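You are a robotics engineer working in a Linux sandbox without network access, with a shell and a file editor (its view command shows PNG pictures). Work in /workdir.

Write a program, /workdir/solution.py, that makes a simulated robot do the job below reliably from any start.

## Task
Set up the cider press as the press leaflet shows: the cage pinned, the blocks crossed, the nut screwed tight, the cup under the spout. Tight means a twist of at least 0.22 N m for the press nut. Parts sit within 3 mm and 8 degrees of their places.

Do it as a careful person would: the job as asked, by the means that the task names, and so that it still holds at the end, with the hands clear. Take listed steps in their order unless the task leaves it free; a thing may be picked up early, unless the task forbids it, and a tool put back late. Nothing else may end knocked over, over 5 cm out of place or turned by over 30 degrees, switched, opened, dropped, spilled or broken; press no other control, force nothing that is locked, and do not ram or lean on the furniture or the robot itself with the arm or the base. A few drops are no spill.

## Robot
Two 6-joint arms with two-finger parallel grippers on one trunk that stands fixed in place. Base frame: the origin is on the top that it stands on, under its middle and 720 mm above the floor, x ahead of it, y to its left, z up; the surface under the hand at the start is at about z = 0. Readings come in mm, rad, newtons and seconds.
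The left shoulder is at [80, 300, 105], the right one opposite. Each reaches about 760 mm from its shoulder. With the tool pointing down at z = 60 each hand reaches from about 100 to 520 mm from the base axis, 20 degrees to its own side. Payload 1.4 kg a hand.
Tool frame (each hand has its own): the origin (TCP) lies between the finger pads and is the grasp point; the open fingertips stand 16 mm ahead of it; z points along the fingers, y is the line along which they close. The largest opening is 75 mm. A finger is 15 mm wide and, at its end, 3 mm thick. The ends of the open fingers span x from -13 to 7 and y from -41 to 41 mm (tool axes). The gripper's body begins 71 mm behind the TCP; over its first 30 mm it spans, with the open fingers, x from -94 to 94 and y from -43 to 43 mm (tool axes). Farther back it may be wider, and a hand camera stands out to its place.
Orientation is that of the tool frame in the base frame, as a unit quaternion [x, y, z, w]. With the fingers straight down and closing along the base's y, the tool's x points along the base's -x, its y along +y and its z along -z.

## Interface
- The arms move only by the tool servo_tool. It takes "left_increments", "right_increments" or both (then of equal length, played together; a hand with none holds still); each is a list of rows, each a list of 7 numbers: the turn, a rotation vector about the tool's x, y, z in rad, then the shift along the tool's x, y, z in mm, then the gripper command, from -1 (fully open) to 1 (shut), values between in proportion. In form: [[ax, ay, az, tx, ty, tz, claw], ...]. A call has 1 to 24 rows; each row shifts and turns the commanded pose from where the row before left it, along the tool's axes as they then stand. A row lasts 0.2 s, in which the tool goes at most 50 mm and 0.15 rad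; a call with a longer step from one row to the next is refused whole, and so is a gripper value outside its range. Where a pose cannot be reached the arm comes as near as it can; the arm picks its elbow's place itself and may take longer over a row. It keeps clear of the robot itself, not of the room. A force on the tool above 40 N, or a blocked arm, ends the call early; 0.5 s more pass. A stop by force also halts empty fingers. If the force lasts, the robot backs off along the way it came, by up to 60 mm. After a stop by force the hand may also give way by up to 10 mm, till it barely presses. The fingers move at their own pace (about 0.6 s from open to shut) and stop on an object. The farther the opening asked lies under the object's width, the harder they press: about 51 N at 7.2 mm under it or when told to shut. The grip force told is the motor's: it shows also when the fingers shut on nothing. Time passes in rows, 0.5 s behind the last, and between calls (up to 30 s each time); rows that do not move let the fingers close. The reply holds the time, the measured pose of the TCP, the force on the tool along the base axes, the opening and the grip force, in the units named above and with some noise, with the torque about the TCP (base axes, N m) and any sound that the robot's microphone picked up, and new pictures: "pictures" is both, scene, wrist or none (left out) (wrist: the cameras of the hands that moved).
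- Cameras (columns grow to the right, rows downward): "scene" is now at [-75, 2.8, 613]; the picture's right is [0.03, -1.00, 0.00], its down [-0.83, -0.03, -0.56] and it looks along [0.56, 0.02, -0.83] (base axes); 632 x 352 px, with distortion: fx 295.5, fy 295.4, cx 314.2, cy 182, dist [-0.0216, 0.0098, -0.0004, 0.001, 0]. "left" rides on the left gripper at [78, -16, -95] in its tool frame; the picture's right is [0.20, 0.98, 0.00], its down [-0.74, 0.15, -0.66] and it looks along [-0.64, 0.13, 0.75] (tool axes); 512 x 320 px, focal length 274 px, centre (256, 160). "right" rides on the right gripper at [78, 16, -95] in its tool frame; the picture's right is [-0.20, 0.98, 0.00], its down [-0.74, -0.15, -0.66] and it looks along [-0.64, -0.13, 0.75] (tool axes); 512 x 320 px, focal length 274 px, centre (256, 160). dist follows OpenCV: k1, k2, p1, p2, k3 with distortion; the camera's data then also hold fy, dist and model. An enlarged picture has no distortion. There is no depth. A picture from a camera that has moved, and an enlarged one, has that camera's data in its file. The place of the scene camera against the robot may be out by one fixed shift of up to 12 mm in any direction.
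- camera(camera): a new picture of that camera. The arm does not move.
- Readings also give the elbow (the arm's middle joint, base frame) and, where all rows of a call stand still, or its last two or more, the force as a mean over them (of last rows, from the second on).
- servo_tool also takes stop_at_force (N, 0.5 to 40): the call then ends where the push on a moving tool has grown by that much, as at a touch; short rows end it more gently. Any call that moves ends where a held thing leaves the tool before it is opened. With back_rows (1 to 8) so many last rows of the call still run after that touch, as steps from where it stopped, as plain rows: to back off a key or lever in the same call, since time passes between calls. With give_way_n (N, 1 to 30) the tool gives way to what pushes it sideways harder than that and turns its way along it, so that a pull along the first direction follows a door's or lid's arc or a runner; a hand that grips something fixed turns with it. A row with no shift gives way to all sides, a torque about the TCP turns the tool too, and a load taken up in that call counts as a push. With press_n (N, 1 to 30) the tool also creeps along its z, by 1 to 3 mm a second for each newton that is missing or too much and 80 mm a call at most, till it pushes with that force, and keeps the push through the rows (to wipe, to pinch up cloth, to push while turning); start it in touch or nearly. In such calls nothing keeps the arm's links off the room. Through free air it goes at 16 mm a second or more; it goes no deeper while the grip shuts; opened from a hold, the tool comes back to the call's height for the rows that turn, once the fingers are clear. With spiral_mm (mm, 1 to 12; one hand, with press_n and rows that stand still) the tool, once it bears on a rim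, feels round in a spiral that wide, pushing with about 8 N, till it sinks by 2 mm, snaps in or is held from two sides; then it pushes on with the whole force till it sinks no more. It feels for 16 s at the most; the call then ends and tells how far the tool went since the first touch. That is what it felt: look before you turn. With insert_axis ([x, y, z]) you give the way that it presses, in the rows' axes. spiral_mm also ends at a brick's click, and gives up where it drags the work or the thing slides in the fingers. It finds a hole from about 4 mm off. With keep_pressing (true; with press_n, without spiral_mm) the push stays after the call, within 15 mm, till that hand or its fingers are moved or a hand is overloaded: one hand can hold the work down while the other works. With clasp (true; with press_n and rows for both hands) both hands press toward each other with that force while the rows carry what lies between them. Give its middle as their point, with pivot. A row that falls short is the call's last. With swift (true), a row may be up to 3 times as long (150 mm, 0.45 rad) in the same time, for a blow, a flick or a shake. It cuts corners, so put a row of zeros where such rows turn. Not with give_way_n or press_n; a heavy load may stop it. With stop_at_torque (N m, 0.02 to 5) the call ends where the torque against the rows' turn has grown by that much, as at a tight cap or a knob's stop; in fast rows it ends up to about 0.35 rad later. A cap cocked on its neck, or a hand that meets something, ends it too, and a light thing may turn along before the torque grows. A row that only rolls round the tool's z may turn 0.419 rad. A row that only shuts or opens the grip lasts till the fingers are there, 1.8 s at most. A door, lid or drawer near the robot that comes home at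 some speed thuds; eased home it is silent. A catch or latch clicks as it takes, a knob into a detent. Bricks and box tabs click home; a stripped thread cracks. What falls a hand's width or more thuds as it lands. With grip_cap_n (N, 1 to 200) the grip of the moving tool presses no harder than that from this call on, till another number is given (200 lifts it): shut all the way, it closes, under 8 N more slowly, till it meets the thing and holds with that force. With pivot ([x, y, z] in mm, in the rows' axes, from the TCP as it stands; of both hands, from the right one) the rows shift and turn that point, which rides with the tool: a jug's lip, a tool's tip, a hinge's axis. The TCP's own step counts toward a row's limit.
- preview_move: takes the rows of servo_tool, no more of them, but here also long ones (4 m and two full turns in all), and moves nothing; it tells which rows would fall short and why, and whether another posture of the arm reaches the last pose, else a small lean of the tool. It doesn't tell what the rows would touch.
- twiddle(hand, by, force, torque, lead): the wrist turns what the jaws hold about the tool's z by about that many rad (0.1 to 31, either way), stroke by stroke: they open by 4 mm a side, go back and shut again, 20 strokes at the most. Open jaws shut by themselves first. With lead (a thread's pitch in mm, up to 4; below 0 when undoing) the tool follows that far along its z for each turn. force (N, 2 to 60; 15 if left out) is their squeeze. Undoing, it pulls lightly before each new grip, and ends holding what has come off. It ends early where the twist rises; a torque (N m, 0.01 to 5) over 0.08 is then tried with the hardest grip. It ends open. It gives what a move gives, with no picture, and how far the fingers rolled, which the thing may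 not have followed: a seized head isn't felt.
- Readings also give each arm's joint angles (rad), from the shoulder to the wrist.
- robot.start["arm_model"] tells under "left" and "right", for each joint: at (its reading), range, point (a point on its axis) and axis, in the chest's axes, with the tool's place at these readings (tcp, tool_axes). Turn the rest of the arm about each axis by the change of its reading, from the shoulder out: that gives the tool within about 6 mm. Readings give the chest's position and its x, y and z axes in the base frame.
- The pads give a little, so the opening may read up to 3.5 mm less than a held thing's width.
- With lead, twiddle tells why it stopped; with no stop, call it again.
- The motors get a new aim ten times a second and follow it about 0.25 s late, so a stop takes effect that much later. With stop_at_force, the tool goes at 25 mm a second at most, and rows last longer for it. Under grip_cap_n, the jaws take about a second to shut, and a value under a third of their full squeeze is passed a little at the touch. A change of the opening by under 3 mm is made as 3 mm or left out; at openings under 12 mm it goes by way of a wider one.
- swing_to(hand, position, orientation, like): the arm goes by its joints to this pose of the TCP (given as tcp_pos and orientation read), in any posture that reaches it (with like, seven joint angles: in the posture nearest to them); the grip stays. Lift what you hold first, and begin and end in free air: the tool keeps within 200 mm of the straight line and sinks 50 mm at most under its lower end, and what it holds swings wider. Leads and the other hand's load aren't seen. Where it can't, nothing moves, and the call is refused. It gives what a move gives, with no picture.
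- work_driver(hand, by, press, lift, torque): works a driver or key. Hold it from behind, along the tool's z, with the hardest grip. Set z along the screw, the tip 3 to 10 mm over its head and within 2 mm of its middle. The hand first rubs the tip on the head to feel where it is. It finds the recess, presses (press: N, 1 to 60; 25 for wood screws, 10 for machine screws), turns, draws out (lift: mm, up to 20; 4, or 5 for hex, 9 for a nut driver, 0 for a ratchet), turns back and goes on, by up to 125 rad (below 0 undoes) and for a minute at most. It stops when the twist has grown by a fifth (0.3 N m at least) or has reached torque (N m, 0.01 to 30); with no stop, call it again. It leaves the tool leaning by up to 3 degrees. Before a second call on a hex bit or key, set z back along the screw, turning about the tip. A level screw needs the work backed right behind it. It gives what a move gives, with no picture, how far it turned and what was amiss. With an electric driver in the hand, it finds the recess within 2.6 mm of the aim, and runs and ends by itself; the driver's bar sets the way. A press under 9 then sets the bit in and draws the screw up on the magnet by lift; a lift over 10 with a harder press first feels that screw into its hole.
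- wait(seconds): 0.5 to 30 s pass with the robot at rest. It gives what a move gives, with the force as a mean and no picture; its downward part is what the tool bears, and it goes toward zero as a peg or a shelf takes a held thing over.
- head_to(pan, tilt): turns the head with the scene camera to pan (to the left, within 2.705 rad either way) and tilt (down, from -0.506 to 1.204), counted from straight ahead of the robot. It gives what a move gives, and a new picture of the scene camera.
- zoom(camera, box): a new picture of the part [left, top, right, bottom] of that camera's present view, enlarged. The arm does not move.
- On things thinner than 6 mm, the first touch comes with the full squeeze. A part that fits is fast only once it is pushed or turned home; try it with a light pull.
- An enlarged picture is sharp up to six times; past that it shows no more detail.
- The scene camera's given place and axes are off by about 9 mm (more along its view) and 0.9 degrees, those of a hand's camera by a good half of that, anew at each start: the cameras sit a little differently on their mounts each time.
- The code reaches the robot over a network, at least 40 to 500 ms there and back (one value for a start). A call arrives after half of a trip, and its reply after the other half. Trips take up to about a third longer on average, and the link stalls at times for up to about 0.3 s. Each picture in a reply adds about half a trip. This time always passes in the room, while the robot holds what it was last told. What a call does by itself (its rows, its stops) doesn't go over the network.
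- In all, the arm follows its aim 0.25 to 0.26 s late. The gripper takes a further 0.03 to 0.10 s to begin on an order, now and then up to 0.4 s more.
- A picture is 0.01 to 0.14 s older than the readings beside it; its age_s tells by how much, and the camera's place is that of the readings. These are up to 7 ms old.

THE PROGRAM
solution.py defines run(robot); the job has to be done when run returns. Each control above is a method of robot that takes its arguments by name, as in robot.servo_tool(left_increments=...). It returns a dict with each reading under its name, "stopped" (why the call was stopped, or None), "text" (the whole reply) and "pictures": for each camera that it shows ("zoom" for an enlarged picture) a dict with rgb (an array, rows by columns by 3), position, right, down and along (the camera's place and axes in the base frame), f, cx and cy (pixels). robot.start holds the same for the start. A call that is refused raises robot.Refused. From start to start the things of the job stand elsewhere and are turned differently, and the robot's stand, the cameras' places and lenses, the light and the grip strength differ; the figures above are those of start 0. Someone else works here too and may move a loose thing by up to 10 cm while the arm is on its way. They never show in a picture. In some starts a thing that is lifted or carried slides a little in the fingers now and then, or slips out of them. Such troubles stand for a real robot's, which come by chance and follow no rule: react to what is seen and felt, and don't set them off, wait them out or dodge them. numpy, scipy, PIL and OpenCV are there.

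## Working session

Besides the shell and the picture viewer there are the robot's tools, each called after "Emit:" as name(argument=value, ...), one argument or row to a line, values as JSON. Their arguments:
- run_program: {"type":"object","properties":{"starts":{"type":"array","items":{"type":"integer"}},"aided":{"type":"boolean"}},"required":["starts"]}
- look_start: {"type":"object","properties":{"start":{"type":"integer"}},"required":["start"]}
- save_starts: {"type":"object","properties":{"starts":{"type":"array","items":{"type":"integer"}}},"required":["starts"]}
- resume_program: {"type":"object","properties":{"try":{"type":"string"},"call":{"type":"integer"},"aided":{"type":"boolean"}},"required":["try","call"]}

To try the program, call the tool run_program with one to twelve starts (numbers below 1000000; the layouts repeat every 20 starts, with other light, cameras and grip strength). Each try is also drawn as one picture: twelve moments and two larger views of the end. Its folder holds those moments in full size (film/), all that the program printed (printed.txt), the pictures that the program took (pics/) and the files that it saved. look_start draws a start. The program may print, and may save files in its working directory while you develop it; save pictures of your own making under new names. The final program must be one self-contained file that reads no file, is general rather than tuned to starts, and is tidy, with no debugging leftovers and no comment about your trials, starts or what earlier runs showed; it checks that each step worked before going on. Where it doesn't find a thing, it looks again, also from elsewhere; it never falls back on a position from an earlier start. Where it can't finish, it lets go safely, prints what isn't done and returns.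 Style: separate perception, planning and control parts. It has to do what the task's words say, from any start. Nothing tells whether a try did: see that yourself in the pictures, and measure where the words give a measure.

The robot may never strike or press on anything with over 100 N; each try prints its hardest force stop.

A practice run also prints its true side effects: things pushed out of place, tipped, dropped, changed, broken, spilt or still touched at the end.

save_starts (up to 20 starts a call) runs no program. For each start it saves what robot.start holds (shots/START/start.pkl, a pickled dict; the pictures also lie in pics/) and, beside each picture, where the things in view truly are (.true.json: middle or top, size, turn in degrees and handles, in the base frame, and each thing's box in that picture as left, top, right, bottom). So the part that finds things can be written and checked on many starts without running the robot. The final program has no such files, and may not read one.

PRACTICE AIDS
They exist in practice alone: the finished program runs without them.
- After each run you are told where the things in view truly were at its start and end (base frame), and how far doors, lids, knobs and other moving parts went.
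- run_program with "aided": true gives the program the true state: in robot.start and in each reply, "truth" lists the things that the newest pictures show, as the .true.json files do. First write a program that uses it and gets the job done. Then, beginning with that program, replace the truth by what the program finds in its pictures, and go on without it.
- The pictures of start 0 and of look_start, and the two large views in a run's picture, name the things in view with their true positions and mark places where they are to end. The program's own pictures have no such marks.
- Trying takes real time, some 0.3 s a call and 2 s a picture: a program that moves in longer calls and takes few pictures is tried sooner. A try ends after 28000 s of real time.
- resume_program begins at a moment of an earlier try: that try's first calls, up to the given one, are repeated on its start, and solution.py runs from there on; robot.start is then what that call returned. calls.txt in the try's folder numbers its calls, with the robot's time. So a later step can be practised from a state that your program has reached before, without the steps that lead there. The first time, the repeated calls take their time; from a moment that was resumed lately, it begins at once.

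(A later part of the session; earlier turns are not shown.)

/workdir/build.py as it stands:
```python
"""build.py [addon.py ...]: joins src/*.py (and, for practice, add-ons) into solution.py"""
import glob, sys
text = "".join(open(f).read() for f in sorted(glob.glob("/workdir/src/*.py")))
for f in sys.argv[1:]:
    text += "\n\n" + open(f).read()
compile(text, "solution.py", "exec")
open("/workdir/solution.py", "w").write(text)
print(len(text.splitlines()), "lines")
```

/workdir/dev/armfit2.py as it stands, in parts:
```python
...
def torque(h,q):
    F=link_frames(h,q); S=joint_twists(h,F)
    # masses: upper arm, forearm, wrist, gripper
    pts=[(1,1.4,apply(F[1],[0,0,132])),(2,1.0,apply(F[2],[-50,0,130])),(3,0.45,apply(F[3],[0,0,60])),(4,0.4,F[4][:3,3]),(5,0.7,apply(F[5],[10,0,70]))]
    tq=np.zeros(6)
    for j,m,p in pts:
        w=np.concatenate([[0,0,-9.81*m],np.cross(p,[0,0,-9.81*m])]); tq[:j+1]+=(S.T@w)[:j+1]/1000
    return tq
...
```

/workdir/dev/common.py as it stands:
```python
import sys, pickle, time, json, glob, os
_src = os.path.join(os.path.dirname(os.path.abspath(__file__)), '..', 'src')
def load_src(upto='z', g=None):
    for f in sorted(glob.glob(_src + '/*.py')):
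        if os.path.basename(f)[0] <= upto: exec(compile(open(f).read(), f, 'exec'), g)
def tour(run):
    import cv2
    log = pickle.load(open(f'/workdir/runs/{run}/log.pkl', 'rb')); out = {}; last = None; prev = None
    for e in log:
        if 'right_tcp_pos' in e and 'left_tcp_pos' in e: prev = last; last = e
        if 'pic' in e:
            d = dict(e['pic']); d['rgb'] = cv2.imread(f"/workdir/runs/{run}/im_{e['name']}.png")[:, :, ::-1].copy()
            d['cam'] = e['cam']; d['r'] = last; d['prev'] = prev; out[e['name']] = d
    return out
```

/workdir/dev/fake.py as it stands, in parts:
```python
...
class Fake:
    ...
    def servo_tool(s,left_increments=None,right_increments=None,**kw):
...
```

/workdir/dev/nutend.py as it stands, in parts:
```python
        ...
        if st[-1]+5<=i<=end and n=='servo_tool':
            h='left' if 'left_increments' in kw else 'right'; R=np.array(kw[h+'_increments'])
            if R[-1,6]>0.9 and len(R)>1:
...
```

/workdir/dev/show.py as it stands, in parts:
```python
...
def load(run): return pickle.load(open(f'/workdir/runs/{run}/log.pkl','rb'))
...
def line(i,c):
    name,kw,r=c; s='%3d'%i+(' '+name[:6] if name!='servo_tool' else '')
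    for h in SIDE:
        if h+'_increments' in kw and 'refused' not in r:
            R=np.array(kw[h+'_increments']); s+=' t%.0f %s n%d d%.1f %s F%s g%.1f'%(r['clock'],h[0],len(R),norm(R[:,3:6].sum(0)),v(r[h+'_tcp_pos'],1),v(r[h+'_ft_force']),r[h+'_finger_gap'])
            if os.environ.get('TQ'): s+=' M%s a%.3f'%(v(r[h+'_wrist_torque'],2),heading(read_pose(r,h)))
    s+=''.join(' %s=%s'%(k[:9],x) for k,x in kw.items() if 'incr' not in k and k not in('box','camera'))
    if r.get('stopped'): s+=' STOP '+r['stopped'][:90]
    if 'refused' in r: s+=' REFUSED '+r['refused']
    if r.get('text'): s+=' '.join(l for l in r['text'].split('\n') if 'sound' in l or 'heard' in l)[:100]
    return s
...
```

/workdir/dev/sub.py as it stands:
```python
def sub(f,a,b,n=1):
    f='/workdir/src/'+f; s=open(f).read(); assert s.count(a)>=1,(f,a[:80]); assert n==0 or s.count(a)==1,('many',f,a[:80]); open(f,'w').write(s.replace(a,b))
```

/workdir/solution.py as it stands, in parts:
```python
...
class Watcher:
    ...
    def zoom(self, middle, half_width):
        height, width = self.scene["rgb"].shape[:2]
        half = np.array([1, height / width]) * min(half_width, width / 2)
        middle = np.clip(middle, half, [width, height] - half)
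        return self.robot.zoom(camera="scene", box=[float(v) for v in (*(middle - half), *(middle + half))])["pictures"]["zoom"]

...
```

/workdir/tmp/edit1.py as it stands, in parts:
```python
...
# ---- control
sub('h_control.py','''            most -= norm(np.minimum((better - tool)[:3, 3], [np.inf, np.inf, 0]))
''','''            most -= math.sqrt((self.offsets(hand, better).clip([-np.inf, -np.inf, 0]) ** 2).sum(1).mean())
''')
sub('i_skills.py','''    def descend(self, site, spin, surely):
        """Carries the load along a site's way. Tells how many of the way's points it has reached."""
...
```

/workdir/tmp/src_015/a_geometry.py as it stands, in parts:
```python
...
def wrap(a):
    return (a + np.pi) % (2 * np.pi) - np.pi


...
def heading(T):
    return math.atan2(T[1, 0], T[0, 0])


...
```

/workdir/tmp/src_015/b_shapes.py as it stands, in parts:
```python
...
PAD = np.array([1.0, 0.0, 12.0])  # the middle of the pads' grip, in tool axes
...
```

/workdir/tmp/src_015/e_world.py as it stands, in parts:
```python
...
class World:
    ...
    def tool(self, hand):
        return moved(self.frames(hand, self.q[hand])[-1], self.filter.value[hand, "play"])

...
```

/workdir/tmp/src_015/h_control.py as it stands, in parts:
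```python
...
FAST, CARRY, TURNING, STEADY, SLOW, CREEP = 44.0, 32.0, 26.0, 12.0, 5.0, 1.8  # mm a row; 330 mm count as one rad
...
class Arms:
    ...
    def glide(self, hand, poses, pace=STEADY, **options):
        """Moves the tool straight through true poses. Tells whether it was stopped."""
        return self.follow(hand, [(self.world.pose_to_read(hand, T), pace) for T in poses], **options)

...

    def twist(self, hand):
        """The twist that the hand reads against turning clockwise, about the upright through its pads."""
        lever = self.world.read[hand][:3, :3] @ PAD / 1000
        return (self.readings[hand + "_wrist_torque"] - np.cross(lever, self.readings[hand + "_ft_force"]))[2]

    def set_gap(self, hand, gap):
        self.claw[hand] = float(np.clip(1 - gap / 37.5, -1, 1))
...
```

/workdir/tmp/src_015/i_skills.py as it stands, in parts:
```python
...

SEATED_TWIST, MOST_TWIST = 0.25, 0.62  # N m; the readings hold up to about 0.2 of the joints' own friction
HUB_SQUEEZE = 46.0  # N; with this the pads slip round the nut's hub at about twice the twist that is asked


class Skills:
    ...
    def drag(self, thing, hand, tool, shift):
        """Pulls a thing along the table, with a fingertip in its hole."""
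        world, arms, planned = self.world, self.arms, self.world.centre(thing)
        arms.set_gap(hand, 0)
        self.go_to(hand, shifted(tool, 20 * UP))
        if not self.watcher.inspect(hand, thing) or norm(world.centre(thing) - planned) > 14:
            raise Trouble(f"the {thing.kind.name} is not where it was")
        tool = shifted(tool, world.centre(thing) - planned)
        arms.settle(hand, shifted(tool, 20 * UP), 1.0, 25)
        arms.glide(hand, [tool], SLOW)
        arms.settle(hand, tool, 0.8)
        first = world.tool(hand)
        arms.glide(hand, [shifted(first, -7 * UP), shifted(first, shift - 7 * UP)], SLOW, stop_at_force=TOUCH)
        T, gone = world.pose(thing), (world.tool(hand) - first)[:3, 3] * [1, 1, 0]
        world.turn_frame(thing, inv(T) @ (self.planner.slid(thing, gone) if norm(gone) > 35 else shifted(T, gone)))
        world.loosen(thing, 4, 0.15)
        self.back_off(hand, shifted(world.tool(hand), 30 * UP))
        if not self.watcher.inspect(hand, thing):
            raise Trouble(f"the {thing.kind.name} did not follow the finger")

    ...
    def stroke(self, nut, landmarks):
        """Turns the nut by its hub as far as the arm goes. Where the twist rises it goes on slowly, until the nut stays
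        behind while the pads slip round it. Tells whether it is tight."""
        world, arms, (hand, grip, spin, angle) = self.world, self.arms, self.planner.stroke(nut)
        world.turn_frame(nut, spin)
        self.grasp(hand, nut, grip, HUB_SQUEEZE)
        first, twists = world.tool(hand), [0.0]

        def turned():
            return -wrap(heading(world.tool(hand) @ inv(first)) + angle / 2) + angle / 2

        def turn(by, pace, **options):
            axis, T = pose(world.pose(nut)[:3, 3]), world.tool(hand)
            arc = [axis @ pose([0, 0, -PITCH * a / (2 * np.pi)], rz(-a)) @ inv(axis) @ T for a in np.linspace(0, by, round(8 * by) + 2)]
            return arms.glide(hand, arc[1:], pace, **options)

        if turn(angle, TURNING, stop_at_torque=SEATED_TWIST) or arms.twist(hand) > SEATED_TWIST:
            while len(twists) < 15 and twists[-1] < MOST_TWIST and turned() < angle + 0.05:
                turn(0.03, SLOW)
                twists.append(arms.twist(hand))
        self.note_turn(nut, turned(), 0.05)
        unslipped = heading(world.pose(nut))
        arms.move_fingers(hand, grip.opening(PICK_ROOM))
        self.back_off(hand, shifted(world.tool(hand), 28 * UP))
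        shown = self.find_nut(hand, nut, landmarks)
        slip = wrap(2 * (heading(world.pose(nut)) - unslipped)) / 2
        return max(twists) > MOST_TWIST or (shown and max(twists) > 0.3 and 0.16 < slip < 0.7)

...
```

```bash
cd /workdir/dev && export OMP_NUM_THREADS=1 && cat > mkcreep.py <<'EOF'
"""mkcreep.py RUN CALL MODE: writes an experiment that goes on from the stop of the last stroke"""
from show import *
run,call,mode=sys.argv[1],int(sys.argv[2]),sys.argv[3]
LOG,EV=load(run); steps=[]
for n,kw,r in LOG[call+1:]:
    h='left' if 'left_increments' in kw else 'right'; R=np.array(kw[h+'_increments'])
    if R[-1,6]<0.9: break
    steps.append(R.tolist()); hand=h
k=next(i for i in range(call,len(LOG)) if LOG[i][0]=='zoom'); box=LOG[k][1]['box']
open('/workdir/solution.py','w').write('''
import numpy as np, signal
from PIL import Image
STEPS=%r
HAND=%r; BOX=%r; MODE=%r
def run(robot):
    signal.alarm(2500)
    last={}
    def shot(tag):
        r=robot.zoom(camera='scene',box=BOX); Image.fromarray(r['pictures']['zoom']['rgb']).save(tag+'.png')
        ts=[t for t in r['truth'] if abs(t['centre'][0]-292)<110 and abs(t['centre'][1]+140)<100]; out=[]
        for t in ts:
            key=(t['name'].split()[-1][:4],round((t['centre'][0]-292)/30),round((t['centre'][1]+155)/31),round(t['centre'][2]/20)); val=np.r_[t['centre'],t['yaw']].astype(int)
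            if key in last and abs(val-last[key]).max(): out.append('%%s%%d%%d%%s'%%(*key[:3],tuple(map(int,val-last[key]))))
            last[key]=val
        print(tag,' '.join(out).replace(', ',','))
    def send(rows,**k):
        r=robot.servo_tool(**{HAND+'_increments':[list(map(float,x)) for x in rows]},**k); return '%%.2f%%s'%%(r[HAND+'_wrist_torque'][2],'S'*bool(r['stopped']))
    one=np.array([np.r_[np.sum(s,0)[:6],1] for s in STEPS]); mean=one.mean(0)
    def scaled(f): return np.r_[mean[:6]*f,1]
    shot('a')
    if MODE=='steps':
        print([send(s) for s in STEPS+STEPS[-3:]]); shot('b'); robot.wait(seconds=20); shot('c')
    if MODE=='hold':
        robot.wait(seconds=20); shot('b'); print(send([mean]*14)); shot('c'); robot.wait(seconds=20); shot('d')
    if MODE=='flow':
        print(send([mean]*14)); shot('b')
    if MODE=='three':
        print([send([mean]*5,stop_at_torque=0.35) for _ in range(3)]); shot('b')
    robot.servo_tool(**{HAND+'_increments':[[0,0,0,0,0,0,-0.3]]*2}); shot('y'); robot.wait(seconds=20); shot('z')
'''%(steps,hand,[float(x) for x in box],mode))
print(len(steps),hand,box)
EOF
python3 mkcreep.py 015_start67 644 steps
```

```text
11 right [335.95954873346625, 105.94726767979208, 448.10656600530183, 168.40889755271317]
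```

Emit:
resume_program(
  try="015_start67",
  call=644,
  aided=true,
)

```text
start 67: the program ran to its end; ended at 890 s after 22 calls; force stops 0; side effects: none; picture: runs/016_start67/film.png
truly, at the start (base frame, mm): low-eyed cage half middle [310.0, 436.0, 49.0], turned -50.0 degrees; high-eyed cage half middle [364.0, 254.0, 53.0], turned -85.0 degrees; locking pin middle [257.0, 149.0, 45.0], turned -85.0 degrees; half-moon lid middle [297.0, -462.0, 26.0], turned -90.0 degrees; locking pin middle [312.0, 153.0, 45.0], turned -85.0 degrees; half-moon lid middle [392.0, -462.0, 26.0], turned -90.0 degrees; pressing block middle [127.0, -427.0, 11.0], turned -134.0 degrees; pressing block middle [209.0, -304.0, 20.0], turned -28.0 degrees; pressing block middle [345.0, -321.0, 21.0], turned -90.0 degrees; pressing block middle [397.0, -321.0, 21.0], turned -90.0 degrees; thrust plate middle [543.0, -104.0, 6.0], turned -79.0 degrees; thrust washer middle [270.0, -10.0, 5.0], turned 45.0 degrees; tasting cup middle [451.0, 7.0, 19.0], turned -98.0 degrees; press nut middle [471.0, -456.0, 23.0], turned -90.0 degrees; cage board middle [343.0, 266.0, 22.0], turned -85.0 degrees; block board middle [356.0, -406.0, 9.0], turned -90.0 degrees
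truly, at the end (base frame, mm): low-eyed cage half middle [294.0, -122.0, 93.0], turned -90.0 degrees; high-eyed cage half middle [293.0, -189.0, 93.0], turned -91.0 degrees; half-moon lid middle [260.0, -155.0, 124.0], turned 90.0 degrees; locking pin middle [207.0, -154.0, 120.0], turned -103.0 degrees; half-moon lid middle [328.0, -154.0, 123.0], turned -90.0 degrees; pressing block middle [292.0, -186.0, 131.0], turned 1.0 degrees; pressing block middle [324.0, -155.0, 153.0], turned -89.0 degrees; pressing block middle [260.0, -155.0, 153.0], turned -89.0 degrees; pressing block middle [290.0, -124.0, 131.0], turned -179.0 degrees; thrust plate middle [292.0, -155.0, 170.0], turned -89.0 degrees; thrust washer middle [292.0, -155.0, 181.0], turned 151.0 degrees; tasting cup middle [451.0, 7.0, 19.0], turned -98.0 degrees; press nut middle [292.0, -155.0, 199.0], turned -15.0 degrees; cider press middle [280.0, -155.0, 104.0], turned -90.0 degrees; block board middle [356.0, -406.0, 9.0], turned -90.0 degrees; cage board middle [343.0, 266.0, 22.0], turned -85.0 degrees
a 
['0.26', '0.24', '0.34', '0.34', '0.33', '0.26', '0.30', '0.22', '0.16', '0.10', '0.23', '0.70', '0.31', '0.31']
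b half01(0,0,0,1) lid10(2,1,0,0) bloc10(0,0,0,1) bloc-10(0,0,0,1) bloc01(-1,0,0,1) plat00(-1,-1,0,1) wash00(-1,0,0,1) nut00(0,0,0,-7)
c half01(1,0,0,0) half0-1(1,0,0,0) pin-30(1,0,0,0) lid10(1,1,0,0) bloc0-1(0,0,0,1) bloc01(-1,0,0,-359) wash00(0,0,0,1)
y 
z
```

```bash
cd /workdir/dev && export OMP_NUM_THREADS=1 && python3 mkcreep.py 015_start67 644 flow
```

```text
11 right [335.95954873346625, 105.94726767979208, 448.10656600530183, 168.40889755271317]
```

Emit:
resume_program(
  try="015_start67",
  call=644,
  aided=true,
)

```text
start 67: the program ran to its end; ended at 853 s after 7 calls; force stops 0; side effects: none; picture: runs/017_start67/film.png
truly, at the start (base frame, mm): low-eyed cage half middle [310.0, 436.0, 49.0], turned -50.0 degrees; high-eyed cage half middle [364.0, 254.0, 53.0], turned -85.0 degrees; locking pin middle [257.0, 149.0, 45.0], turned -85.0 degrees; half-moon lid middle [297.0, -462.0, 26.0], turned -90.0 degrees; locking pin middle [312.0, 153.0, 45.0], turned -85.0 degrees; half-moon lid middle [392.0, -462.0, 26.0], turned -90.0 degrees; pressing block middle [127.0, -427.0, 11.0], turned -134.0 degrees; pressing block middle [209.0, -304.0, 20.0], turned -28.0 degrees; pressing block middle [345.0, -321.0, 21.0], turned -90.0 degrees; pressing block middle [397.0, -321.0, 21.0], turned -90.0 degrees; thrust plate middle [543.0, -104.0, 6.0], turned -79.0 degrees; thrust washer middle [270.0, -10.0, 5.0], turned 45.0 degrees; tasting cup middle [451.0, 7.0, 19.0], turned -98.0 degrees; press nut middle [471.0, -456.0, 23.0], turned -90.0 degrees; cage board middle [343.0, 266.0, 22.0], turned -85.0 degrees; block board middle [356.0, -406.0, 9.0], turned -90.0 degrees
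truly, at the end (base frame, mm): low-eyed cage half middle [293.0, -122.0, 93.0], turned -91.0 degrees; high-eyed cage half middle [292.0, -189.0, 93.0], turned -91.0 degrees; half-moon lid middle [260.0, -155.0, 124.0], turned 90.0 degrees; locking pin middle [206.0, -154.0, 120.0], turned -103.0 degrees; half-moon lid middle [325.0, -155.0, 123.0], turned -90.0 degrees; pressing block middle [292.0, -186.0, 131.0], turned 0.0 degrees; pressing block middle [324.0, -155.0, 153.0], turned -90.0 degrees; pressing block middle [260.0, -155.0, 153.0], turned -90.0 degrees; pressing block middle [292.0, -124.0, 131.0], turned 179.0 degrees; thrust plate middle [293.0, -154.0, 170.0], turned -90.0 degrees; thrust washer middle [293.0, -155.0, 181.0], turned 150.0 degrees; tasting cup middle [451.0, 7.0, 19.0], turned -98.0 degrees; press nut middle [292.0, -155.0, 199.0], turned -16.0 degrees; cider press middle [280.0, -155.0, 104.0], turned -90.0 degrees; block board middle [356.0, -406.0, 9.0], turned -90.0 degrees; cage board middle [343.0, 266.0, 22.0], turned -85.0 degrees
a 
0.25
b wash00(0,0,0,1) nut00(0,0,0,-8)
y lid10(0,1,0,0)
z
```

```bash
cd /workdir/dev && export OMP_NUM_THREADS=1 && python3 mkcreep.py 015_start67 644 hold
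```

```text
11 right [335.95954873346625, 105.94726767979208, 448.10656600530183, 168.40889755271317]
```

Emit:
resume_program(
  try="015_start67",
  call=644,
  aided=true,
)

```text
start 67: the program ran to its end; ended at 895 s after 11 calls; force stops 0; side effects: none; picture: runs/018_start67/film.png
truly, at the start (base frame, mm): low-eyed cage half middle [310.0, 436.0, 49.0], turned -50.0 degrees; high-eyed cage half middle [364.0, 254.0, 53.0], turned -85.0 degrees; locking pin middle [257.0, 149.0, 45.0], turned -85.0 degrees; half-moon lid middle [297.0, -462.0, 26.0], turned -90.0 degrees; locking pin middle [312.0, 153.0, 45.0], turned -85.0 degrees; half-moon lid middle [392.0, -462.0, 26.0], turned -90.0 degrees; pressing block middle [127.0, -427.0, 11.0], turned -134.0 degrees; pressing block middle [209.0, -304.0, 20.0], turned -28.0 degrees; pressing block middle [345.0, -321.0, 21.0], turned -90.0 degrees; pressing block middle [397.0, -321.0, 21.0], turned -90.0 degrees; thrust plate middle [543.0, -104.0, 6.0], turned -79.0 degrees; thrust washer middle [270.0, -10.0, 5.0], turned 45.0 degrees; tasting cup middle [451.0, 7.0, 19.0], turned -98.0 degrees; press nut middle [471.0, -456.0, 23.0], turned -90.0 degrees; cage board middle [343.0, 266.0, 22.0], turned -85.0 degrees; block board middle [356.0, -406.0, 9.0], turned -90.0 degrees
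truly, at the end (base frame, mm): low-eyed cage half middle [294.0, -122.0, 93.0], turned -90.0 degrees; high-eyed cage half middle [293.0, -189.0, 93.0], turned -91.0 degrees; half-moon lid middle [260.0, -155.0, 124.0], turned 90.0 degrees; locking pin middle [207.0, -154.0, 120.0], turned -103.0 degrees; half-moon lid middle [328.0, -154.0, 123.0], turned -90.0 degrees; pressing block middle [292.0, -186.0, 131.0], turned 1.0 degrees; pressing block middle [324.0, -154.0, 153.0], turned -89.0 degrees; pressing block middle [260.0, -155.0, 153.0], turned -89.0 degrees; pressing block middle [290.0, -124.0, 131.0], turned -179.0 degrees; thrust plate middle [292.0, -154.0, 170.0], turned -89.0 degrees; thrust washer middle [292.0, -155.0, 181.0], turned 151.0 degrees; tasting cup middle [451.0, 7.0, 19.0], turned -98.0 degrees; press nut middle [292.0, -155.0, 199.0], turned -16.0 degrees; cider press middle [280.0, -155.0, 104.0], turned -90.0 degrees; block board middle [356.0, -406.0, 9.0], turned -90.0 degrees; cage board middle [343.0, 266.0, 22.0], turned -85.0 degrees
a 
b lid10(1,1,0,0) bloc01(0,0,0,1) wash00(0,0,0,1)
0.30
c half01(0,0,0,1) lid10(1,0,0,0) bloc10(0,0,0,1) bloc01(-1,0,0,0) plat00(-1,0,0,0) nut00(0,0,0,-8)
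d half01(1,0,0,0) half0-1(1,0,0,0) pin30(1,0,0,0) pin-30(1,0,0,0) lid10(1,1,0,0) bloc0-1(0,0,0,1) bloc10(0,1,0,0) bloc-10(0,0,0,1) bloc01(-1,0,0,-359) plat00(0,0,0,1) wash00(-1,0,0,1)
y 
z
```

```bash
cd /workdir/dev && export OMP_NUM_THREADS=1 && python3 - <<'EOF'
s=open('mkcreep.py').read()
s=s.replace("""    if MODE=='three':""","""    if MODE=='far':
        print(send([mean]*16,stop_at_torque=0.62)); shot('b')
        for k in range(16):
            r=robot.servo_tool(**{HAND+'_increments':[list(map(float,mean))]*2})
            print('%%.2f'%%r[HAND+'_wrist_torque'][2],round(r[HAND+'_finger_gap'],1),r['stopped'] or '',' '.join(l for l in r['text'].split('\\\\n') if 'sound' in l or 'heard' in l)[:80],end='|')
            if k%%4==3: shot('c%%d'%%k)
            if r[HAND+'_wrist_torque'][2]>1.6: break
    if MODE=='three':""")
open('mkcreep.py','w').write(s)
EOF
python3 mkcreep.py 015_start67 644 far
```

```text
11 right [335.95954873346625, 105.94726767979208, 448.10656600530183, 168.40889755271317]
```

Emit:
resume_program(
  try="015_start67",
  call=644,
  aided=true,
)

```text
start 67: the program ran to its end; ended at 873 s after 27 calls; force stops 0; side effects: press washer is still touched; press nut is still touched; picture: runs/019_start67/film.png
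truly, at the start (base frame, mm): low-eyed cage half middle [310.0, 436.0, 49.0], turned -50.0 degrees; high-eyed cage half middle [364.0, 254.0, 53.0], turned -85.0 degrees; locking pin middle [257.0, 149.0, 45.0], turned -85.0 degrees; half-moon lid middle [297.0, -462.0, 26.0], turned -90.0 degrees; locking pin middle [312.0, 153.0, 45.0], turned -85.0 degrees; half-moon lid middle [392.0, -462.0, 26.0], turned -90.0 degrees; pressing block middle [127.0, -427.0, 11.0], turned -134.0 degrees; pressing block middle [209.0, -304.0, 20.0], turned -28.0 degrees; pressing block middle [345.0, -321.0, 21.0], turned -90.0 degrees; pressing block middle [397.0, -321.0, 21.0], turned -90.0 degrees; thrust plate middle [543.0, -104.0, 6.0], turned -79.0 degrees; thrust washer middle [270.0, -10.0, 5.0], turned 45.0 degrees; tasting cup middle [451.0, 7.0, 19.0], turned -98.0 degrees; press nut middle [471.0, -456.0, 23.0], turned -90.0 degrees; cage board middle [343.0, 266.0, 22.0], turned -85.0 degrees; block board middle [356.0, -406.0, 9.0], turned -90.0 degrees
truly, at the end (base frame, mm): low-eyed cage half middle [294.0, -122.0, 93.0], turned -90.0 degrees; high-eyed cage half middle [292.0, -189.0, 93.0], turned -91.0 degrees; locking pin middle [379.0, -157.0, 120.0], turned -143.0 degrees; half-moon lid middle [260.0, -155.0, 123.0], turned 90.0 degrees; locking pin middle [207.0, -154.0, 120.0], turned -103.0 degrees; half-moon lid middle [327.0, -154.0, 123.0], turned -90.0 degrees; pressing block middle [292.0, -186.0, 131.0], turned 0.0 degrees; pressing block middle [324.0, -155.0, 153.0], turned -89.0 degrees; pressing block middle [260.0, -155.0, 153.0], turned -89.0 degrees; pressing block middle [291.0, -124.0, 131.0], turned -180.0 degrees; thrust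 plate middle [292.0, -155.0, 170.0], turned -89.0 degrees; thrust washer middle [292.0, -155.0, 181.0], turned 151.0 degrees; tasting cup middle [451.0, 7.0, 19.0], turned -98.0 degrees; press nut middle [292.0, -155.0, 199.0], turned -22.0 degrees; cider press middle [280.0, -155.0, 104.0], turned -90.0 degrees; block board middle [356.0, -406.0, 9.0], turned -90.0 degrees
a 
0.42
b lid10(0,1,0,0) plat00(-1,-1,0,0) wash00(0,0,0,1) nut00(0,0,0,-7)
0.36 31.0  |0.39 31.0  |0.33 31.0  |0.43 31.2  |c3 lid10(1,0,0,0) bloc10(0,0,0,1) bloc01(0,0,0,1) wash00(-1,0,0,0) nut00(0,0,0,-2)
0.39 31.2  |0.53 31.2  |0.39 31.4  |0.31 31.7  |c7 plat00(0,0,0,1) nut00(0,0,0,-1)
0.46 31.8  |0.40 31.8  |0.35 32.0  |0.16 32.2  |c11 half01(0,0,0,1) lid10(1,0,0,0) bloc-10(0,0,0,1) bloc01(-1,0,0,-360)
0.36 32.2  |0.45 32.2  |0.61 32.2  |0.52 32.3  |c15 half01(1,0,0,0) lid10(0,1,0,0) wash00(0,0,0,1) nut00(0,0,0,-2)
y lid-10(0,0,-1,0) nut00(0,0,0,-2)
z pin-30(1,0,0,0)
```

```bash
cd /workdir && grep -n "def stroke" -A28 src/g_plan.py | cut -c1-170; grep -n "def lid_way" -B2 -A14 src/g_plan.py | cut -c1-170;  grep -n "def leaflet_steps" -A32 src/g_plan.py | cut -c1-170
```

```text
436:    def stroke(self, nut):
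437-        """How to take the nut by its hub so as to turn it farthest clockwise, and how far that is."""
438-        pick, step, found = self.pick_site(nut, [24 * UP]), 0.15, []
439-        for hand, grip in self.choices(nut):
440-            for cost, index in pick.reach(hand, grip) if grip.width == HUB else ():
441-                tools = (pick.poses[index] @ pose(R=rz(-step * n)) @ grip.tool for n in range(1, 23))
442-                easy = itertools.takewhile(lambda T: max(self.effort(hand, shifted(T, z * UP)) for z in (0, 28)) < 0.8, tools)
443-                found.append((cost + grip.cost + 0.8 * self.parked(hand), hand, grip, index, list(easy)))
444-        best = (np.inf, None, 0.0)
445-        for cost, hand, grip, index, tools in sorted(found, key=lambda f: f[0] - 2 * step * len(f[4])):
446-            if cost - 2 * step * len(tools) < best[0] and pick.clearance(hand, grip, pick.poses[index]) > 1:
447-                free = list(itertools.takewhile(lambda T: self.passable(
448-                    hand, [T, shifted(T, 28 * UP)], grip.opening(PICK_ROOM), pick.obstacles[hand]), tools))
449-                if len(free) > 1 and cost - 2 * step * len(free) < best[0]:
450-                    best = (cost - 2 * step * len(free), (hand, grip, pick.spins[index]), step * len(free))
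451-        if best[1] is None:
452-            raise Trouble("no grip can turn the nut")
453-        return (*best[1], best[2])
454-
455-    # ---- moving through free air
456-
457-    def route(self, hand, goal, load=None):
458-        """The postures by which an arm gets to a goal posture, each with its share of the wanted room."""
459-        world = self.world
460-        start, obstacles = world.joints(hand), self.obstacles(hand, parked=False)
461-        solids = load and load.shape.solids.at(world.filter.value[load])
462-        wanted, gap = 16 + 2 * min(world.doubt(hand), 15), round(world.gap[hand])
463-
464-        @functools.lru_cache(None)
537:def leaflet_steps():
538-    """The halves are aimed a little beyond their places, as they settle toward the arm when it lets go."""
539-    half_way, pin_way = [(0, 12, 78), (0, 12, 25), (0, 12, 4)], [(0, 0, 64), (0, 0, 43), (0, 0, 20)]
540-    lid_way, block_way = np.array([(0, 17, 58), (0, 0.2, 34), (0, 0.5, 16), (0, 0.5, 5)]), [(0, 14, 45), (0, 0, 27), (0, 0, 4)]
541-    return [Step("the low-eyed cage half", LOW_HALF, (0, 0, FLOOR), 0, half_way + [(0.6, 0, 2.5)]),
542-            Step("the high-eyed cage half", HIGH_HALF, (0, 0, FLOOR), np.pi, half_way + [(-0.6, 0, 2.5)]),
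543-            Step("the far locking pin", PIN, (EYE_X, 0, PIN_FOOT), 0, pin_way),
544-            Step("the locking pin by the spout", PIN, (-EYE_X, 0, PIN_FOOT), 0, pin_way),
545-            Step("the far lid", LID, (0, 0, LID_FOOT), -np.pi / 2, lid_way),
546-            Step("the near lid", LID, (0, 0, LID_FOOT), np.pi / 2, lid_way + (0, 0.6, 0)),
547-            Step("the left lower block", BLOCK, (0, BLOCK_OUT, LID_TOP), 0, block_way),
548-            Step("the right lower block", BLOCK, (0, -BLOCK_OUT, LID_TOP), np.pi, block_way),
549-            Step("the far upper block", BLOCK, (BLOCK_OUT, 0, LID_TOP + 22), -np.pi / 2, block_way),
550-            Step("the near upper block", BLOCK, (-BLOCK_OUT, 0, LID_TOP + 22), np.pi / 2, block_way),
551-            Step("the thrust plate", PLATE, (0, 0, LID_TOP + 44), 0, [(0, 0, 64), (0, 0, 49), (0, 0, 28), (0, 0, 5)]),
552-            Step("the washer", WASHER, (0, 0, PLATE_TOP), 0, [(0, 0, 52), (0, 0, 37), (0, 0, 18), (0, 0, 4)]),
553-            Step("the press nut", NUT, (0, 0, THREAD_START + 0.7), 0, [(0, 0, 30), (0, 0, 15.5), (0, 0, 6)]),
554-            Step("the cup", CUP, (-CUP_OUT, 0, 0), 0, [(-28, 0, 70), (-28, 0, 3), (0, 0, 3)])]
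```

```bash
cd /workdir/dev && export OMP_NUM_THREADS=1 && cat > /tmp/t4.py <<'EOF'
import sys; sys.path.insert(0,'/workdir/dev')
from show import *
for run in sys.argv[1:]:
    LOG,EV=load(run); out=[]
    a=[i for i,e in enumerate(EV) if e['tag']=='>stroke']; b=[i for i,e in enumerate(EV) if e['tag']=='<stroke']
    for i,j in zip(a,b):
        ops=[e for e in EV[i:j] if e['tag']=='op']
        hs=[(e['op'],heading([x[1] for x in e['after'] if x[0]=='nut'][0])) for e in ops]
        k=max((n for n,h in enumerate(hs) if h[0]=='jolt'),default=None)
        if k is None: out.append('-'); continue
        calls=LOG[EV[i]['call']+1:EV[j]['call']+1]
        stop=sum('torque' in (c[2].get('stopped') or '') for c in calls)
        out.append('%d%s'%(round(100*wrap(2*(hs[-1][1]-hs[k][1]))/2),'S'*stop))
    print(run[:3]+run[9:],' '.join(out))
EOF
python3 /tmp/t4.py $(ls ../runs | grep -E '^01[45]_') 2>&1 | cut -c1-200
```

```text
01441 -1 -1 0 1 1 3S
01445 2 -2 -2 1 14S 1S
01446 2 -2 8 7 7S 24S
01447 2 -1 -1 1 26 24S
01449 -1 -1 1 4 -1 0S
01450 1 0 -1 0 2S 29S
01453 -1 0 0 0 27S
01456 -2 3 1 -1 11S 25S
01458 5 0 2 1 13S 3S
01460 2 -2 0 0 16S
01463 
01468 
0151 1 -1 1 -1 -1 0S
0152 0 -1 -1 1 2 25S
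01528 0 -1 -2 1 24S
0153 1 0 -1 -1 0 16S
0154 32 -28 -2 0 18S
01543 0 0 1 0 3S
01556 -2 -3 1 -2 20S
01563 1 0 1 -2 0 17S
01567 0 0 -2 1 26S
01568 0 -1 -1 1 2 24S
01575 1 -1 0 0 1S
01579 1 -1 1 1 3S 27S
```

```bash
cd /workdir && python3 - <<'EOF'
import sys; sys.path.insert(0,'/workdir/dev')
from sub import sub
sub('i_skills.py', '''SEATED_TWIST, MOST_TWIST = 0.25, 0.62  # N m; the readings hold up to about 0.2 of the joints' own friction
HUB_SQUEEZE = 46.0  # N; with this the pads slip round the nut's hub at about twice the twist that is asked
''', '''SEATED_TWIST, MOST_TWIST = 0.25, 0.62  # N m, beyond the joints' own friction
HUB_SQUEEZE = 46.0  # N; with this the pads slip round the nut's hub at about twice the twist that is asked
LAST_TURN = 0.55  # rad; about twice as far as a seated nut still follows the pads
''')
sub('i_skills.py', '''        """Turns the nut by its hub as far as the arm goes. Where the twist rises it goes on slowly, until the nut stays
        behind while the pads slip round it. Tells whether it is tight."""''', '''        """Turns the nut by its hub as far as the arm goes. Where the twist rises it goes on until the nut stays behind
        while the pads slip round it; that is kept short, as a lasting twist shifts the stack. Tells whether it is tight."""''')
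sub('i_skills.py', '''        first, twists = world.tool(hand), [0.0]
''', '''        first = world.tool(hand)
''')
sub('i_skills.py', '''        def turn(by, pace, **options):
''', '''        def turn(by, pace, twist):
''')
sub('i_skills.py', '''            return arms.glide(hand, arc[1:], pace, **options)

        if turn(angle, TURNING, stop_at_torque=SEATED_TWIST) or arms.twist(hand) > SEATED_TWIST:
            while len(twists) < 15 and twists[-1] < MOST_TWIST and turned() < angle + 0.05:
                turn(0.03, SLOW)
                twists.append(arms.twist(hand))
''', '''            return arms.glide(hand, arc[1:], pace, stop_at_torque=twist) and "torque grew" in arms.readings["stopped"]

        seated = turn(angle, TURNING, SEATED_TWIST)
        hard = seated and turn(np.clip(angle + 0.1 - turned(), 0.1, LAST_TURN), STEADY, MOST_TWIST)
''')
sub('i_skills.py', '''        return max(twists) > MOST_TWIST or (shown and max(twists) > 0.3 and 0.16 < slip < 0.7)''', '''        return hard or (seated and shown and 0.18 < slip < 0.9)''')
sub('h_control.py', '''    def twist(self, hand):
        """The twist that the hand reads against turning clockwise, about the upright through its pads."""
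        lever = self.world.read[hand][:3, :3] @ PAD / 1000
        return (self.readings[hand + "_wrist_torque"] - np.cross(lever, self.readings[hand + "_ft_force"]))[2]

''', '')
EOF
grep -n "\.twist(" src/*.py; cd dev; python3 - <<'EOF'
import pickle,glob,collections,re
c=collections.Counter()
for f in glob.glob('/workdir/runs/01[345]_*/log.pkl'):
    L,E=pickle.load(open(f,'rb'))
    for n,kw,r in L:
        if r.get('stopped'): c[re.sub(r'[\d.]+','#',r['stopped']).replace('left hand','H').replace('right hand','H')[:150]]+=1
for k,v in c.most_common(): print(v,k)
EOF
grep -n "stop_at_torque\|wrist_torque\|stopped" fake.py
```

```text
35 stopped in row # (H): the torque grew by the amount asked; the commanded pose is now the measured one
12 stopped in row # (H): the held thing left the tool; the commanded pose is now the measured one
2 stopped in row # (H): the force on the tool changed by as much as was asked; the commanded pose now lies on the row's line, as far along as the tool g
21:        s.clock+=0.65; s.calls+=1; out={'stopped':None,'clock':s.clock,'text':''}
25:            out.update({h+'_tcp_pos':T[:3,3],h+'_orientation':Rotation.from_matrix(T[:3,:3]).as_quat(),h+'_finger_gap':s.gap[h],h+'_joint angles':np.insert(inverse(h,T),2,0),h+'_wrist_torque':[0,0,s.torque()],h+'_ft_force':[0,0,0]})
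```

```bash
cd /workdir/dev && sed -n 1,75p fake.py | cut -c1-220
```

```text
"""fake.py starts..: runs the job on a kinematic stand-in, where the estimate is the truth"""
import sys; sys.path.insert(0,'/workdir/dev')
from common import *
load_src('z', globals())
np.set_printoptions(precision=2, suppress=True, linewidth=170)
BY={k.name:k for k in KINDS}
class Refused(Exception): pass
class Fake:
    Refused=Refused
    def __init__(s,sid):
        s.start=pickle.load(open(f'/workdir/shots/{sid}/start.pkl','rb')); s.T={h:read_pose(s.start,h) for h in SIDE}; s.gap={h:75. for h in SIDE}; s.clock=0; s.width=0; s.calls=0; s.pics=0; s.torque=lambda:0
    def servo_tool(s,left_increments=None,right_increments=None,**kw):
        for h,rows in (('left',left_increments),('right',right_increments)):
            if not rows: continue
            assert 1<=len(rows)<=24,len(rows)
            for r in rows:
                assert norm(r[:3])<=0.15 and norm(r[3:6])<=50,r
                s.T[h]=moved(s.T[h],np.array(r[3:6]+r[:3])); q=inverse(h,s.T[h]); assert joint_room(q)>-0.01,(h,q)
                s.gap[h]=max(37.5*(1-r[6]),s.width if r[6]==1 else 0)
            s.clock+=0.2*len(rows)
        s.clock+=0.65; s.calls+=1; out={'stopped':None,'clock':s.clock,'text':''}
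        for h in SIDE:
            T=s.T[h]
            for _ in range(4): T=T@inv(braced(h,T,*s.J.arms.borne[h]))@s.T[h]
            out.update({h+'_tcp_pos':T[:3,3],h+'_orientation':Rotation.from_matrix(T[:3,:3]).as_quat(),h+'_finger_gap':s.gap[h],h+'_joint angles':np.insert(inverse(h,T),2,0),h+'_wrist_torque':[0,0,s.torque()],h+'_ft_forc
        return out
def seat(W,t):
    pts=apply(W.pose(t),t.shape.skin); W.filter.value[t]=shifted(W.pose(t),-UP*(pts[:,2]-W.ground(pts).clip(max=17 if t.kind is PLATE else 10)).min())
def setup(sid,log=None):
    R=Fake(sid); J=R.J=Job(R); W=J.world; V=J.watcher; log=[] if log is None else log
    for n,T in pickle.load(open(f'/workdir/tmp/L{sid}.pkl','rb')): W.add(BY[n],T)
    for t in W.things:
        if t.kind in PARTS: seat(W,t)
    V.unseen=V.unseen[:0]
    def pic(*a): R.pics+=1; R.clock+=0.5; return True
    def observe(p,focus=(),most=0): W.filter.cov*=0.3; return list(focus)
    V.survey=V.search_fall=V.aim_head=V.hand_picture=V.scene_picture=V.table_picture=V.find_turn=pic; V.calibrate=lambda p:0; V.observe=observe
    g=J.arms.shut
    def shut(hand,grip,sq): R.width=grip.width; return g(hand,grip,sq)
    J.arms.shut=shut; u=J.arms.set_gap
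    def set_gap(hand,gap):
        if gap: R.width=0
        u(hand,gap)
    J.arms.set_gap=set_gap; tk=J.skills.take
    def take(p):
        if p.spot is not None or p.cost>2.5: log.append('%s:%s%.1f%s'%(p.thing.kind.name[:4],p.hand[0],p.cost,'' if p.spot is None else ' via'))
        tk(p)
    J.skills.take=take; st=J.planner.stroke; si=J.planner.stir
    def stroke(n): r=st(n); log.append('%s%.0f'%(r[0][0],np.degrees(r[3]))); return r
    def stir(n): r=si(n); log.append('stir %s%.2f'%(r[0][0],math.acos(-r[1][2,2]))); return r
    J.planner.stroke,J.planner.stir=stroke,stir; vw=J.planner.view
    def view(h,p,d=330.): q=vw(h,p,d); log.append('v'+h[0]+'-'*(q is None)); return q
    J.planner.view=view
    R.torque=lambda: 0.8*any(t.turns and W.pose(t)[2,3]<W.pose(J.press())[2,3]+NUT_SEAT for t in W.things)
    return R,J
if __name__=='__main__':
    MOST_TROUBLES=3
    for sid in map(int,sys.argv[1:]):
        log=[]; R,J=setup(sid,log); t=time.process_time(); J.run(); print(sid,'clock %.0f calls %d pics %d cpu %.0f'%(R.clock,R.calls,R.pics,time.process_time()-t),' '.join(log),flush=True)
```

```bash
cd /workdir/dev && export OMP_NUM_THREADS=1 OPENBLAS_NUM_THREADS=1 && python3 - <<'EOF'
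s=open('fake.py').read()
s=s.replace("out={'stopped':None,'clock'","out={'stopped':'the torque grew' if 'stop_at_torque' in kw and s.torque() else None,'clock'")
open('fake.py','w').write(s)
EOF
cd .. && python3 build.py dev/rec.py && cd dev && (timeout 500 python3 fake.py 0 | cut -c1-300) ; python3 placed.py $(ls ../runs | grep -E '^015_') 2>&1 | cut -c1-330; grep -n "^GUIDED\|^STACKED\|^HALVES" ../src/*.py
```

```text
3033 lines
The press is set up.
0 clock 848 calls 285 pics 275 cpu 18 vl vl vr vr bloc:r2.9 stir r0.45 stir r0.45 r60 l103 r77 l103 r77 l103 r77 cup:l4.9 via cup:l3.2
low-eyed cage half         true mean (0.3 0.2 0.0) est-true (-0.1 -0.3 -0.5) sd (0.3 0.2 0.1) end (0.0 -0.5 -0.6) (0.3 0.3 0.1)
      1:(0 0)>(0 0) 2:(1 1)>(0 2) 28:(1 0)>(1 0) 3:(-1 0)>(-1 0) 4:(1 0)>(1 1) 43:(0 1)>(0 1) 56:(0 0)>(0 1) 63:(1 1)>(0 0) 67:(0 0)>(1 0) 68:(0 0)>(0 0) 75:(1 0)>(1 0) 79:(0 0)>(0 0)
high-eyed cage half        true mean (0.7 -0.3 0.0) est-true (-0.1 0.5 -0.5) sd (0.3 0.3 0.1) end (0.2 0.4 -0.6) (0.3 0.3 0.1)
      1:(0 0)>(0 0) 2:(1 0)>(-1 1)[352, 460] 28:(1 -1)>(0 -1) 3:(0 -1)>(-1 -1) 4:(1 0)>(1 0) 43:(1 0)>(0 0) 56:(0 0)>(0 0) 63:(0 0)>(0 0) 67:(0 -1)>(0 -1) 68:(1 0)>(0 0) 75:(2 -1)>(2 0) 79:(1 0)>(0 0)
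far locking pin            true mean (-0.1 0.0 0.6) est-true (0.8 -0.0 -0.6) sd (0.5 0.4 0.2) end (0.8 -0.3 -1.5) (0.6 0.3 0.4)
      1:(-1 0)>(-1 0) 2:(0 2)>(-1 1) 28:(-1 0)>(-1 0) 3:(-1 -2)>(-2 -2) 4:(0 1)>(1 1) 43:(0 0)>(0 0) 56:(-1 0)>(-1 1) 63:(0 1)>(0 1) 67:(0 -2)>(0 -2) 68:(-1 1)>(-1 1) 75:(1 0)>(1 0) 79:(0 -1)>(0 -1)
locking pin by the spout   true mean (0.4 0.7 0.6) est-true (-0.5 0.0 -0.1) sd (0.4 0.3 0.4) end (-0.3 -0.3 -0.3) (0.2 0.3 0.1)
      1:(-0 0)>(-0 0) 2:(-0 2)>(-0 3) 28:(1 0)>(1 0) 3:(-0 0)>(-0 0) 4:(1 1)>(1 1) 43:(1 1)>(1 1) 56:(-0 1)>(-0 1) 63:(-0 1)>(-0 1) 67:(1 1)>(1 1) 68:(-0 0)>(-0 0) 75:(2 0)>(2 0) 79:(1 1)>(1 1)
far lid                    true mean (0.7 -0.0 0.1) est-true (-0.0 0.3 0.7) sd (0.4 0.3 0.3) end (-0.3 0.1 1.3) (0.6 0.2 0.4)
      1:(1 -0)>(2 -0) 2:(1 -0)>(1 -0) 28:(0 -0)>(-1 -0) 3:(0 -0)>(-1 -0) 4:(0 1)>(-1 -0)[308] 43:(1 -0)>(1 -0) 56:(0 -0)>(0 -0) 63:(0 1)>(0 1) 67:(1 -1)>(3 -0)[655] 68:(1 -0)>(1 -0) 75:(1 -1)>(-1 -0)[296, 300] 79:(-1 -0)>(-1 -0)
near lid                   true mean (-0.7 -0.0 0.1) est-true (-0.5 0.3 0.6) sd (0.4 0.3 0.2) end (-0.3 -0.3 0.8) (0.3 0.3 0.5)
      1:(-1 -0)>(-1 -0) 2:(-2 1)>(1 -0)[460, 463] 28:(-0 -1)>(-0 -1) 3:(-0 -0)>(-0 -0) 4:(-0 -1)>(-0 -1) 43:(-0 1)>(-0 1) 56:(-0 -0)>(-0 1) 63:(-1 -0)>(-1 -0) 67:(-0 -0)>(-0 -0) 68:(-0 -0)>(-0 -0) 75:(-0 -0)>(-0 -0) 79:(-1 -0)>(-1 -0)
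left lower block           true mean (-0.6 0.2 0.4) est-true (0.6 0.2 0.3) sd (0.9 1.0 0.4) end (0.1 0.1 -0.1) (0.3 0.3 0.2)
      1:(1 0)>(1 0) 2:(-1 -1)>(-2 -1) 28:(0 1)>(-1 0) 3:(-2 0)>(-2 0) 4:(-1 3)>(-2 0)[438, 439] 43:(-1 -1)>(-1 -1) 56:(-1 0)>(-1 1) 63:(0 0)>(0 0) 67:(0 -1)>(0 -1) 68:(-1 0)>(-1 0) 75:(-1 0)>(-1 0) 79:(0 1)>(0 1)
right lower block          true mean (-0.7 0.8 0.4) est-true (0.4 -0.1 0.1) sd (1.3 0.2 0.6) end (0.3 -0.4 -0.3) (0.5 0.3 0.2)
      1:(-1 2)>(-1 2) 2:(2 0)>(2 0) 28:(-1 0)>(-2 0) 3:(-4 2)>(0 -1)[529, 532] 4:(0 1)>(0 1) 43:(-1 1)>(-1 1) 56:(0 0)>(-1 0) 63:(-1 1)>(-1 1) 67:(0 1)>(0 1) 68:(0 1)>(0 0) 75:(-1 1)>(-1 1) 79:(-1 0)>(-1 0)
far upper block            true mean (-0.2 -0.1 0.4) est-true (0.2 0.1 -0.0) sd (0.3 0.3 0.3) end (0.2 -0.2 -0.7) (0.3 0.3 0.1)
      1:(-1 1)>(-1 1) 2:(0 0)>(0 1) 28:(-1 0)>(0 0) 3:(-1 0)>(-1 0) 4:(0 -1)>(-1 0) 43:(1 0)>(1 0) 56:(-1 0)>(-1 0) 63:(0 0)>(0 -1) 67:(0 0)>(0 0) 68:(-1 -1)>(-1 0) 75:(0 0)>(0 0) 79:(1 0)>(0 1)
near upper block           true mean (0.1 -0.1 0.4) est-true (0.1 0.0 0.0) sd (0.5 0.3 0.3) end (0.1 -0.1 -0.3) (0.3 0.2 0.1)
      1:(1 0)>(0 0) 2:(0 -1)>(0 -1) 28:(0 0)>(0 0) 3:(-1 0)>(-1 0) 4:(1 0)>(1 0) 43:(0 0)>(0 0) 56:(0 1)>(0 1) 63:(0 0)>(1 1) 67:(0 0)>(0 0) 68:(-1 0)>(0 0) 75:(1 0)>(1 0) 79:(0 -1)>(0 -1)
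thrust plate               true mean (1.0 0.0 0.4) est-true (-1.2 0.3 1.3) sd (0.2 0.2 0.2) end (-0.3 0.2 0.5) (0.3 0.3 0.1)
      1:(1 0)>(1 -1) 2:(1 0)>(1 1) 28:(1 0)>(1 0) 3:(1 -1)>(1 -1) 4:(1 0)>(1 0) 43:(1 0)>(1 0) 56:(1 1)>(0 1) 63:(1 -1)>(1 -1) 67:(1 1)>(0 0) 68:(1 0)>(1 0) 75:(1 0)>(1 -1) 79:(1 0)>(1 0)
washer                     true mean (0.5 0.1 0.4) est-true (-0.5 0.0 0.4) sd (0.4 0.3 0.3) end (-0.5 0.1 -0.0) (0.4 0.4 0.1)
      1:(1 0)>(1 0) 2:(0 -1)>(1 0) 28:(1 0)>(1 0) 3:(0 0)>(0 0) 4:(0 0)>(0 0) 43:(1 0)>(1 0) 56:(0 1)>(0 1) 63:(1 0)>(1 0) 67:(1 0)>(0 0) 68:(0 0)>(1 0) 75:(1 0)>(1 0) 79:(0 1)>(-1 1)
press nut                  true mean (0.0 0.0 -0.7) est-true (-0.7 0.1 0.9) sd (0.3 0.1 0.3) end (-0.4 0.2 0.7) (0.3 0.2 0.2)
      1:(0 0)>(0 0) 2:(0 0)>(0 0) 28:(0 0)>(0 0) 3:(0 0)>(0 0) 4:(0 0)>(0 0) 43:(0 0)>(0 0) 56:(0 0)>(0 0) 63:(0 0)>(0 0) 67:(0 0)>(0 0) 68:(0 0)>(0 0) 75:(0 0)>(0 0) 79:(0 0)>(0 0)
cup                        true mean (1.0 0.5 0.0) est-true (-1.0 -0.6 0.7) sd (1.2 0.7 0.3) end (-0.6 -0.3 0.0) (0.3 0.4 0.0)
      1:(-0 -1)>(-0 -1) 2:(0 2)>(0 2) 28:(0 1)>(0 1) 3:(2 2)>(-0 2)[937, 938] 4:(0 0)>(0 0) 43:(2 0)>(2 0) 56:(-0 -1)>(-0 0)[703] 63:(4 1)>(-0 1)[764, 765] 67:(0 1)>(0 1) 68:(-0 1)>(-0 1) 75:(0 0)>(0 0) 79:(4 0)>(-2 1)[780, 783]
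../src/b_shapes.py:445:HALVES, BOARDS = (HIGH_HALF, LOW_HALF), (CAGE_BOARD, BLOCK_BOARD)
../src/g_plan.py:508:STACKED = (LID, BLOCK, PLATE, WASHER)
../src/g_plan.py:509:GUIDED = (PIN, PLATE, WASHER, NUT)  # the eyes or the spindle keep these from shifting
```

```bash
cd /workdir && grep -n -i "def half\|def pin\|EYE_X\|PIN_FOOT" src/*.py | cut -c1-190; sed -n '/^def cage_half/,/^def /p' src/b_shapes.py | head -50; sed -n 500,536p src/g_plan.py
```

```text
src/b_shapes.py:180:EYE_X, LOW_EYE, HIGH_EYE, PIN_SHAFT, KNOB_Y = 86.8, (40.7, 55.3), (57.2, 72.3), 39.1, 34.0
src/b_shapes.py:213:                at=(side * EYE_X, 0), look=DARK, steps=20)
src/b_shapes.py:214:        s.cylinder(8.14, eye_foot, eye_top, (side * EYE_X, 0))
src/b_shapes.py:219:def half_shape(eye_foot, eye_top):
src/b_shapes.py:236:def pin_shape():
src/b_shapes.py:426:def half_kind(name, eye):
src/g_plan.py:505:PIN_FOOT, LID_FOOT, LID_TOP, PLATE_TOP, NUT_SEAT = 84.4, 108.4, 119.55, 175.55, 185.7
src/g_plan.py:528:        points = [self.kind.shape.centre] + [(x, 0, 56) for x in (EYE_X, -EYE_X) if self.kind in HALVES]
src/g_plan.py:543:            Step("the far locking pin", PIN, (EYE_X, 0, PIN_FOOT), 0, pin_way),
src/g_plan.py:544:            Step("the locking pin by the spout", PIN, (-EYE_X, 0, PIN_FOOT), 0, pin_way),

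# ======================================================================================
# Planning: the leaflet's steps
# ======================================================================================

PIN_FOOT, LID_FOOT, LID_TOP, PLATE_TOP, NUT_SEAT = 84.4, 108.4, 119.55, 175.55, 185.7
THREAD_START, PITCH = 196.0, 1.75
CUP_OUT, BLOCK_OUT = 140.5, 32.0
STACKED = (LID, BLOCK, PLATE, WASHER)
GUIDED = (PIN, PLATE, WASHER, NUT)  # the eyes or the spindle keep these from shifting


class Step:
    """One part's place in the frame of the press, and the shifts (in the part's frame) by which it gets there."""

    def __init__(self, name, kind, at, yaw, way):
        self.name, self.kind, self.place, self.way = name, kind, pose(at, rz(yaw)), np.array(way, float)
        self.spins = turns(24) if kind is NUT else spins(kind)
        self.tries, self.passed = 0, False

    def lies_on(self, other):
        if other.kind in HALVES:
            return self.kind in (HIGH_HALF, PIN) and self is not other
        return self.kind in STACKED and other.kind in STACKED and self.place[2, 3] > other.place[2, 3]

    def misfit(self, T, goal):
        """How far a part at this pose is from its goal: sideways, upward and in angle."""
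        spin = self.nearest_spin(T, goal)
        points = [self.kind.shape.centre] + [(x, 0, 56) for x in (EYE_X, -EYE_X) if self.kind in HALVES]
        shifts = apply(T, points) - apply(goal @ spin, points)
        angle = norm(rotvec((inv(goal @ spin) @ T)[:3, :3])) if len(self.spins) < 3 else tilt(inv(goal) @ T)
        return np.linalg.norm(shifts[:, :2], axis=1).max(), shifts[0, 2], angle

    def nearest_spin(self, T, goal):
        return max(self.spins, key=lambda spin: np.trace(inv(goal @ spin) @ T))
```

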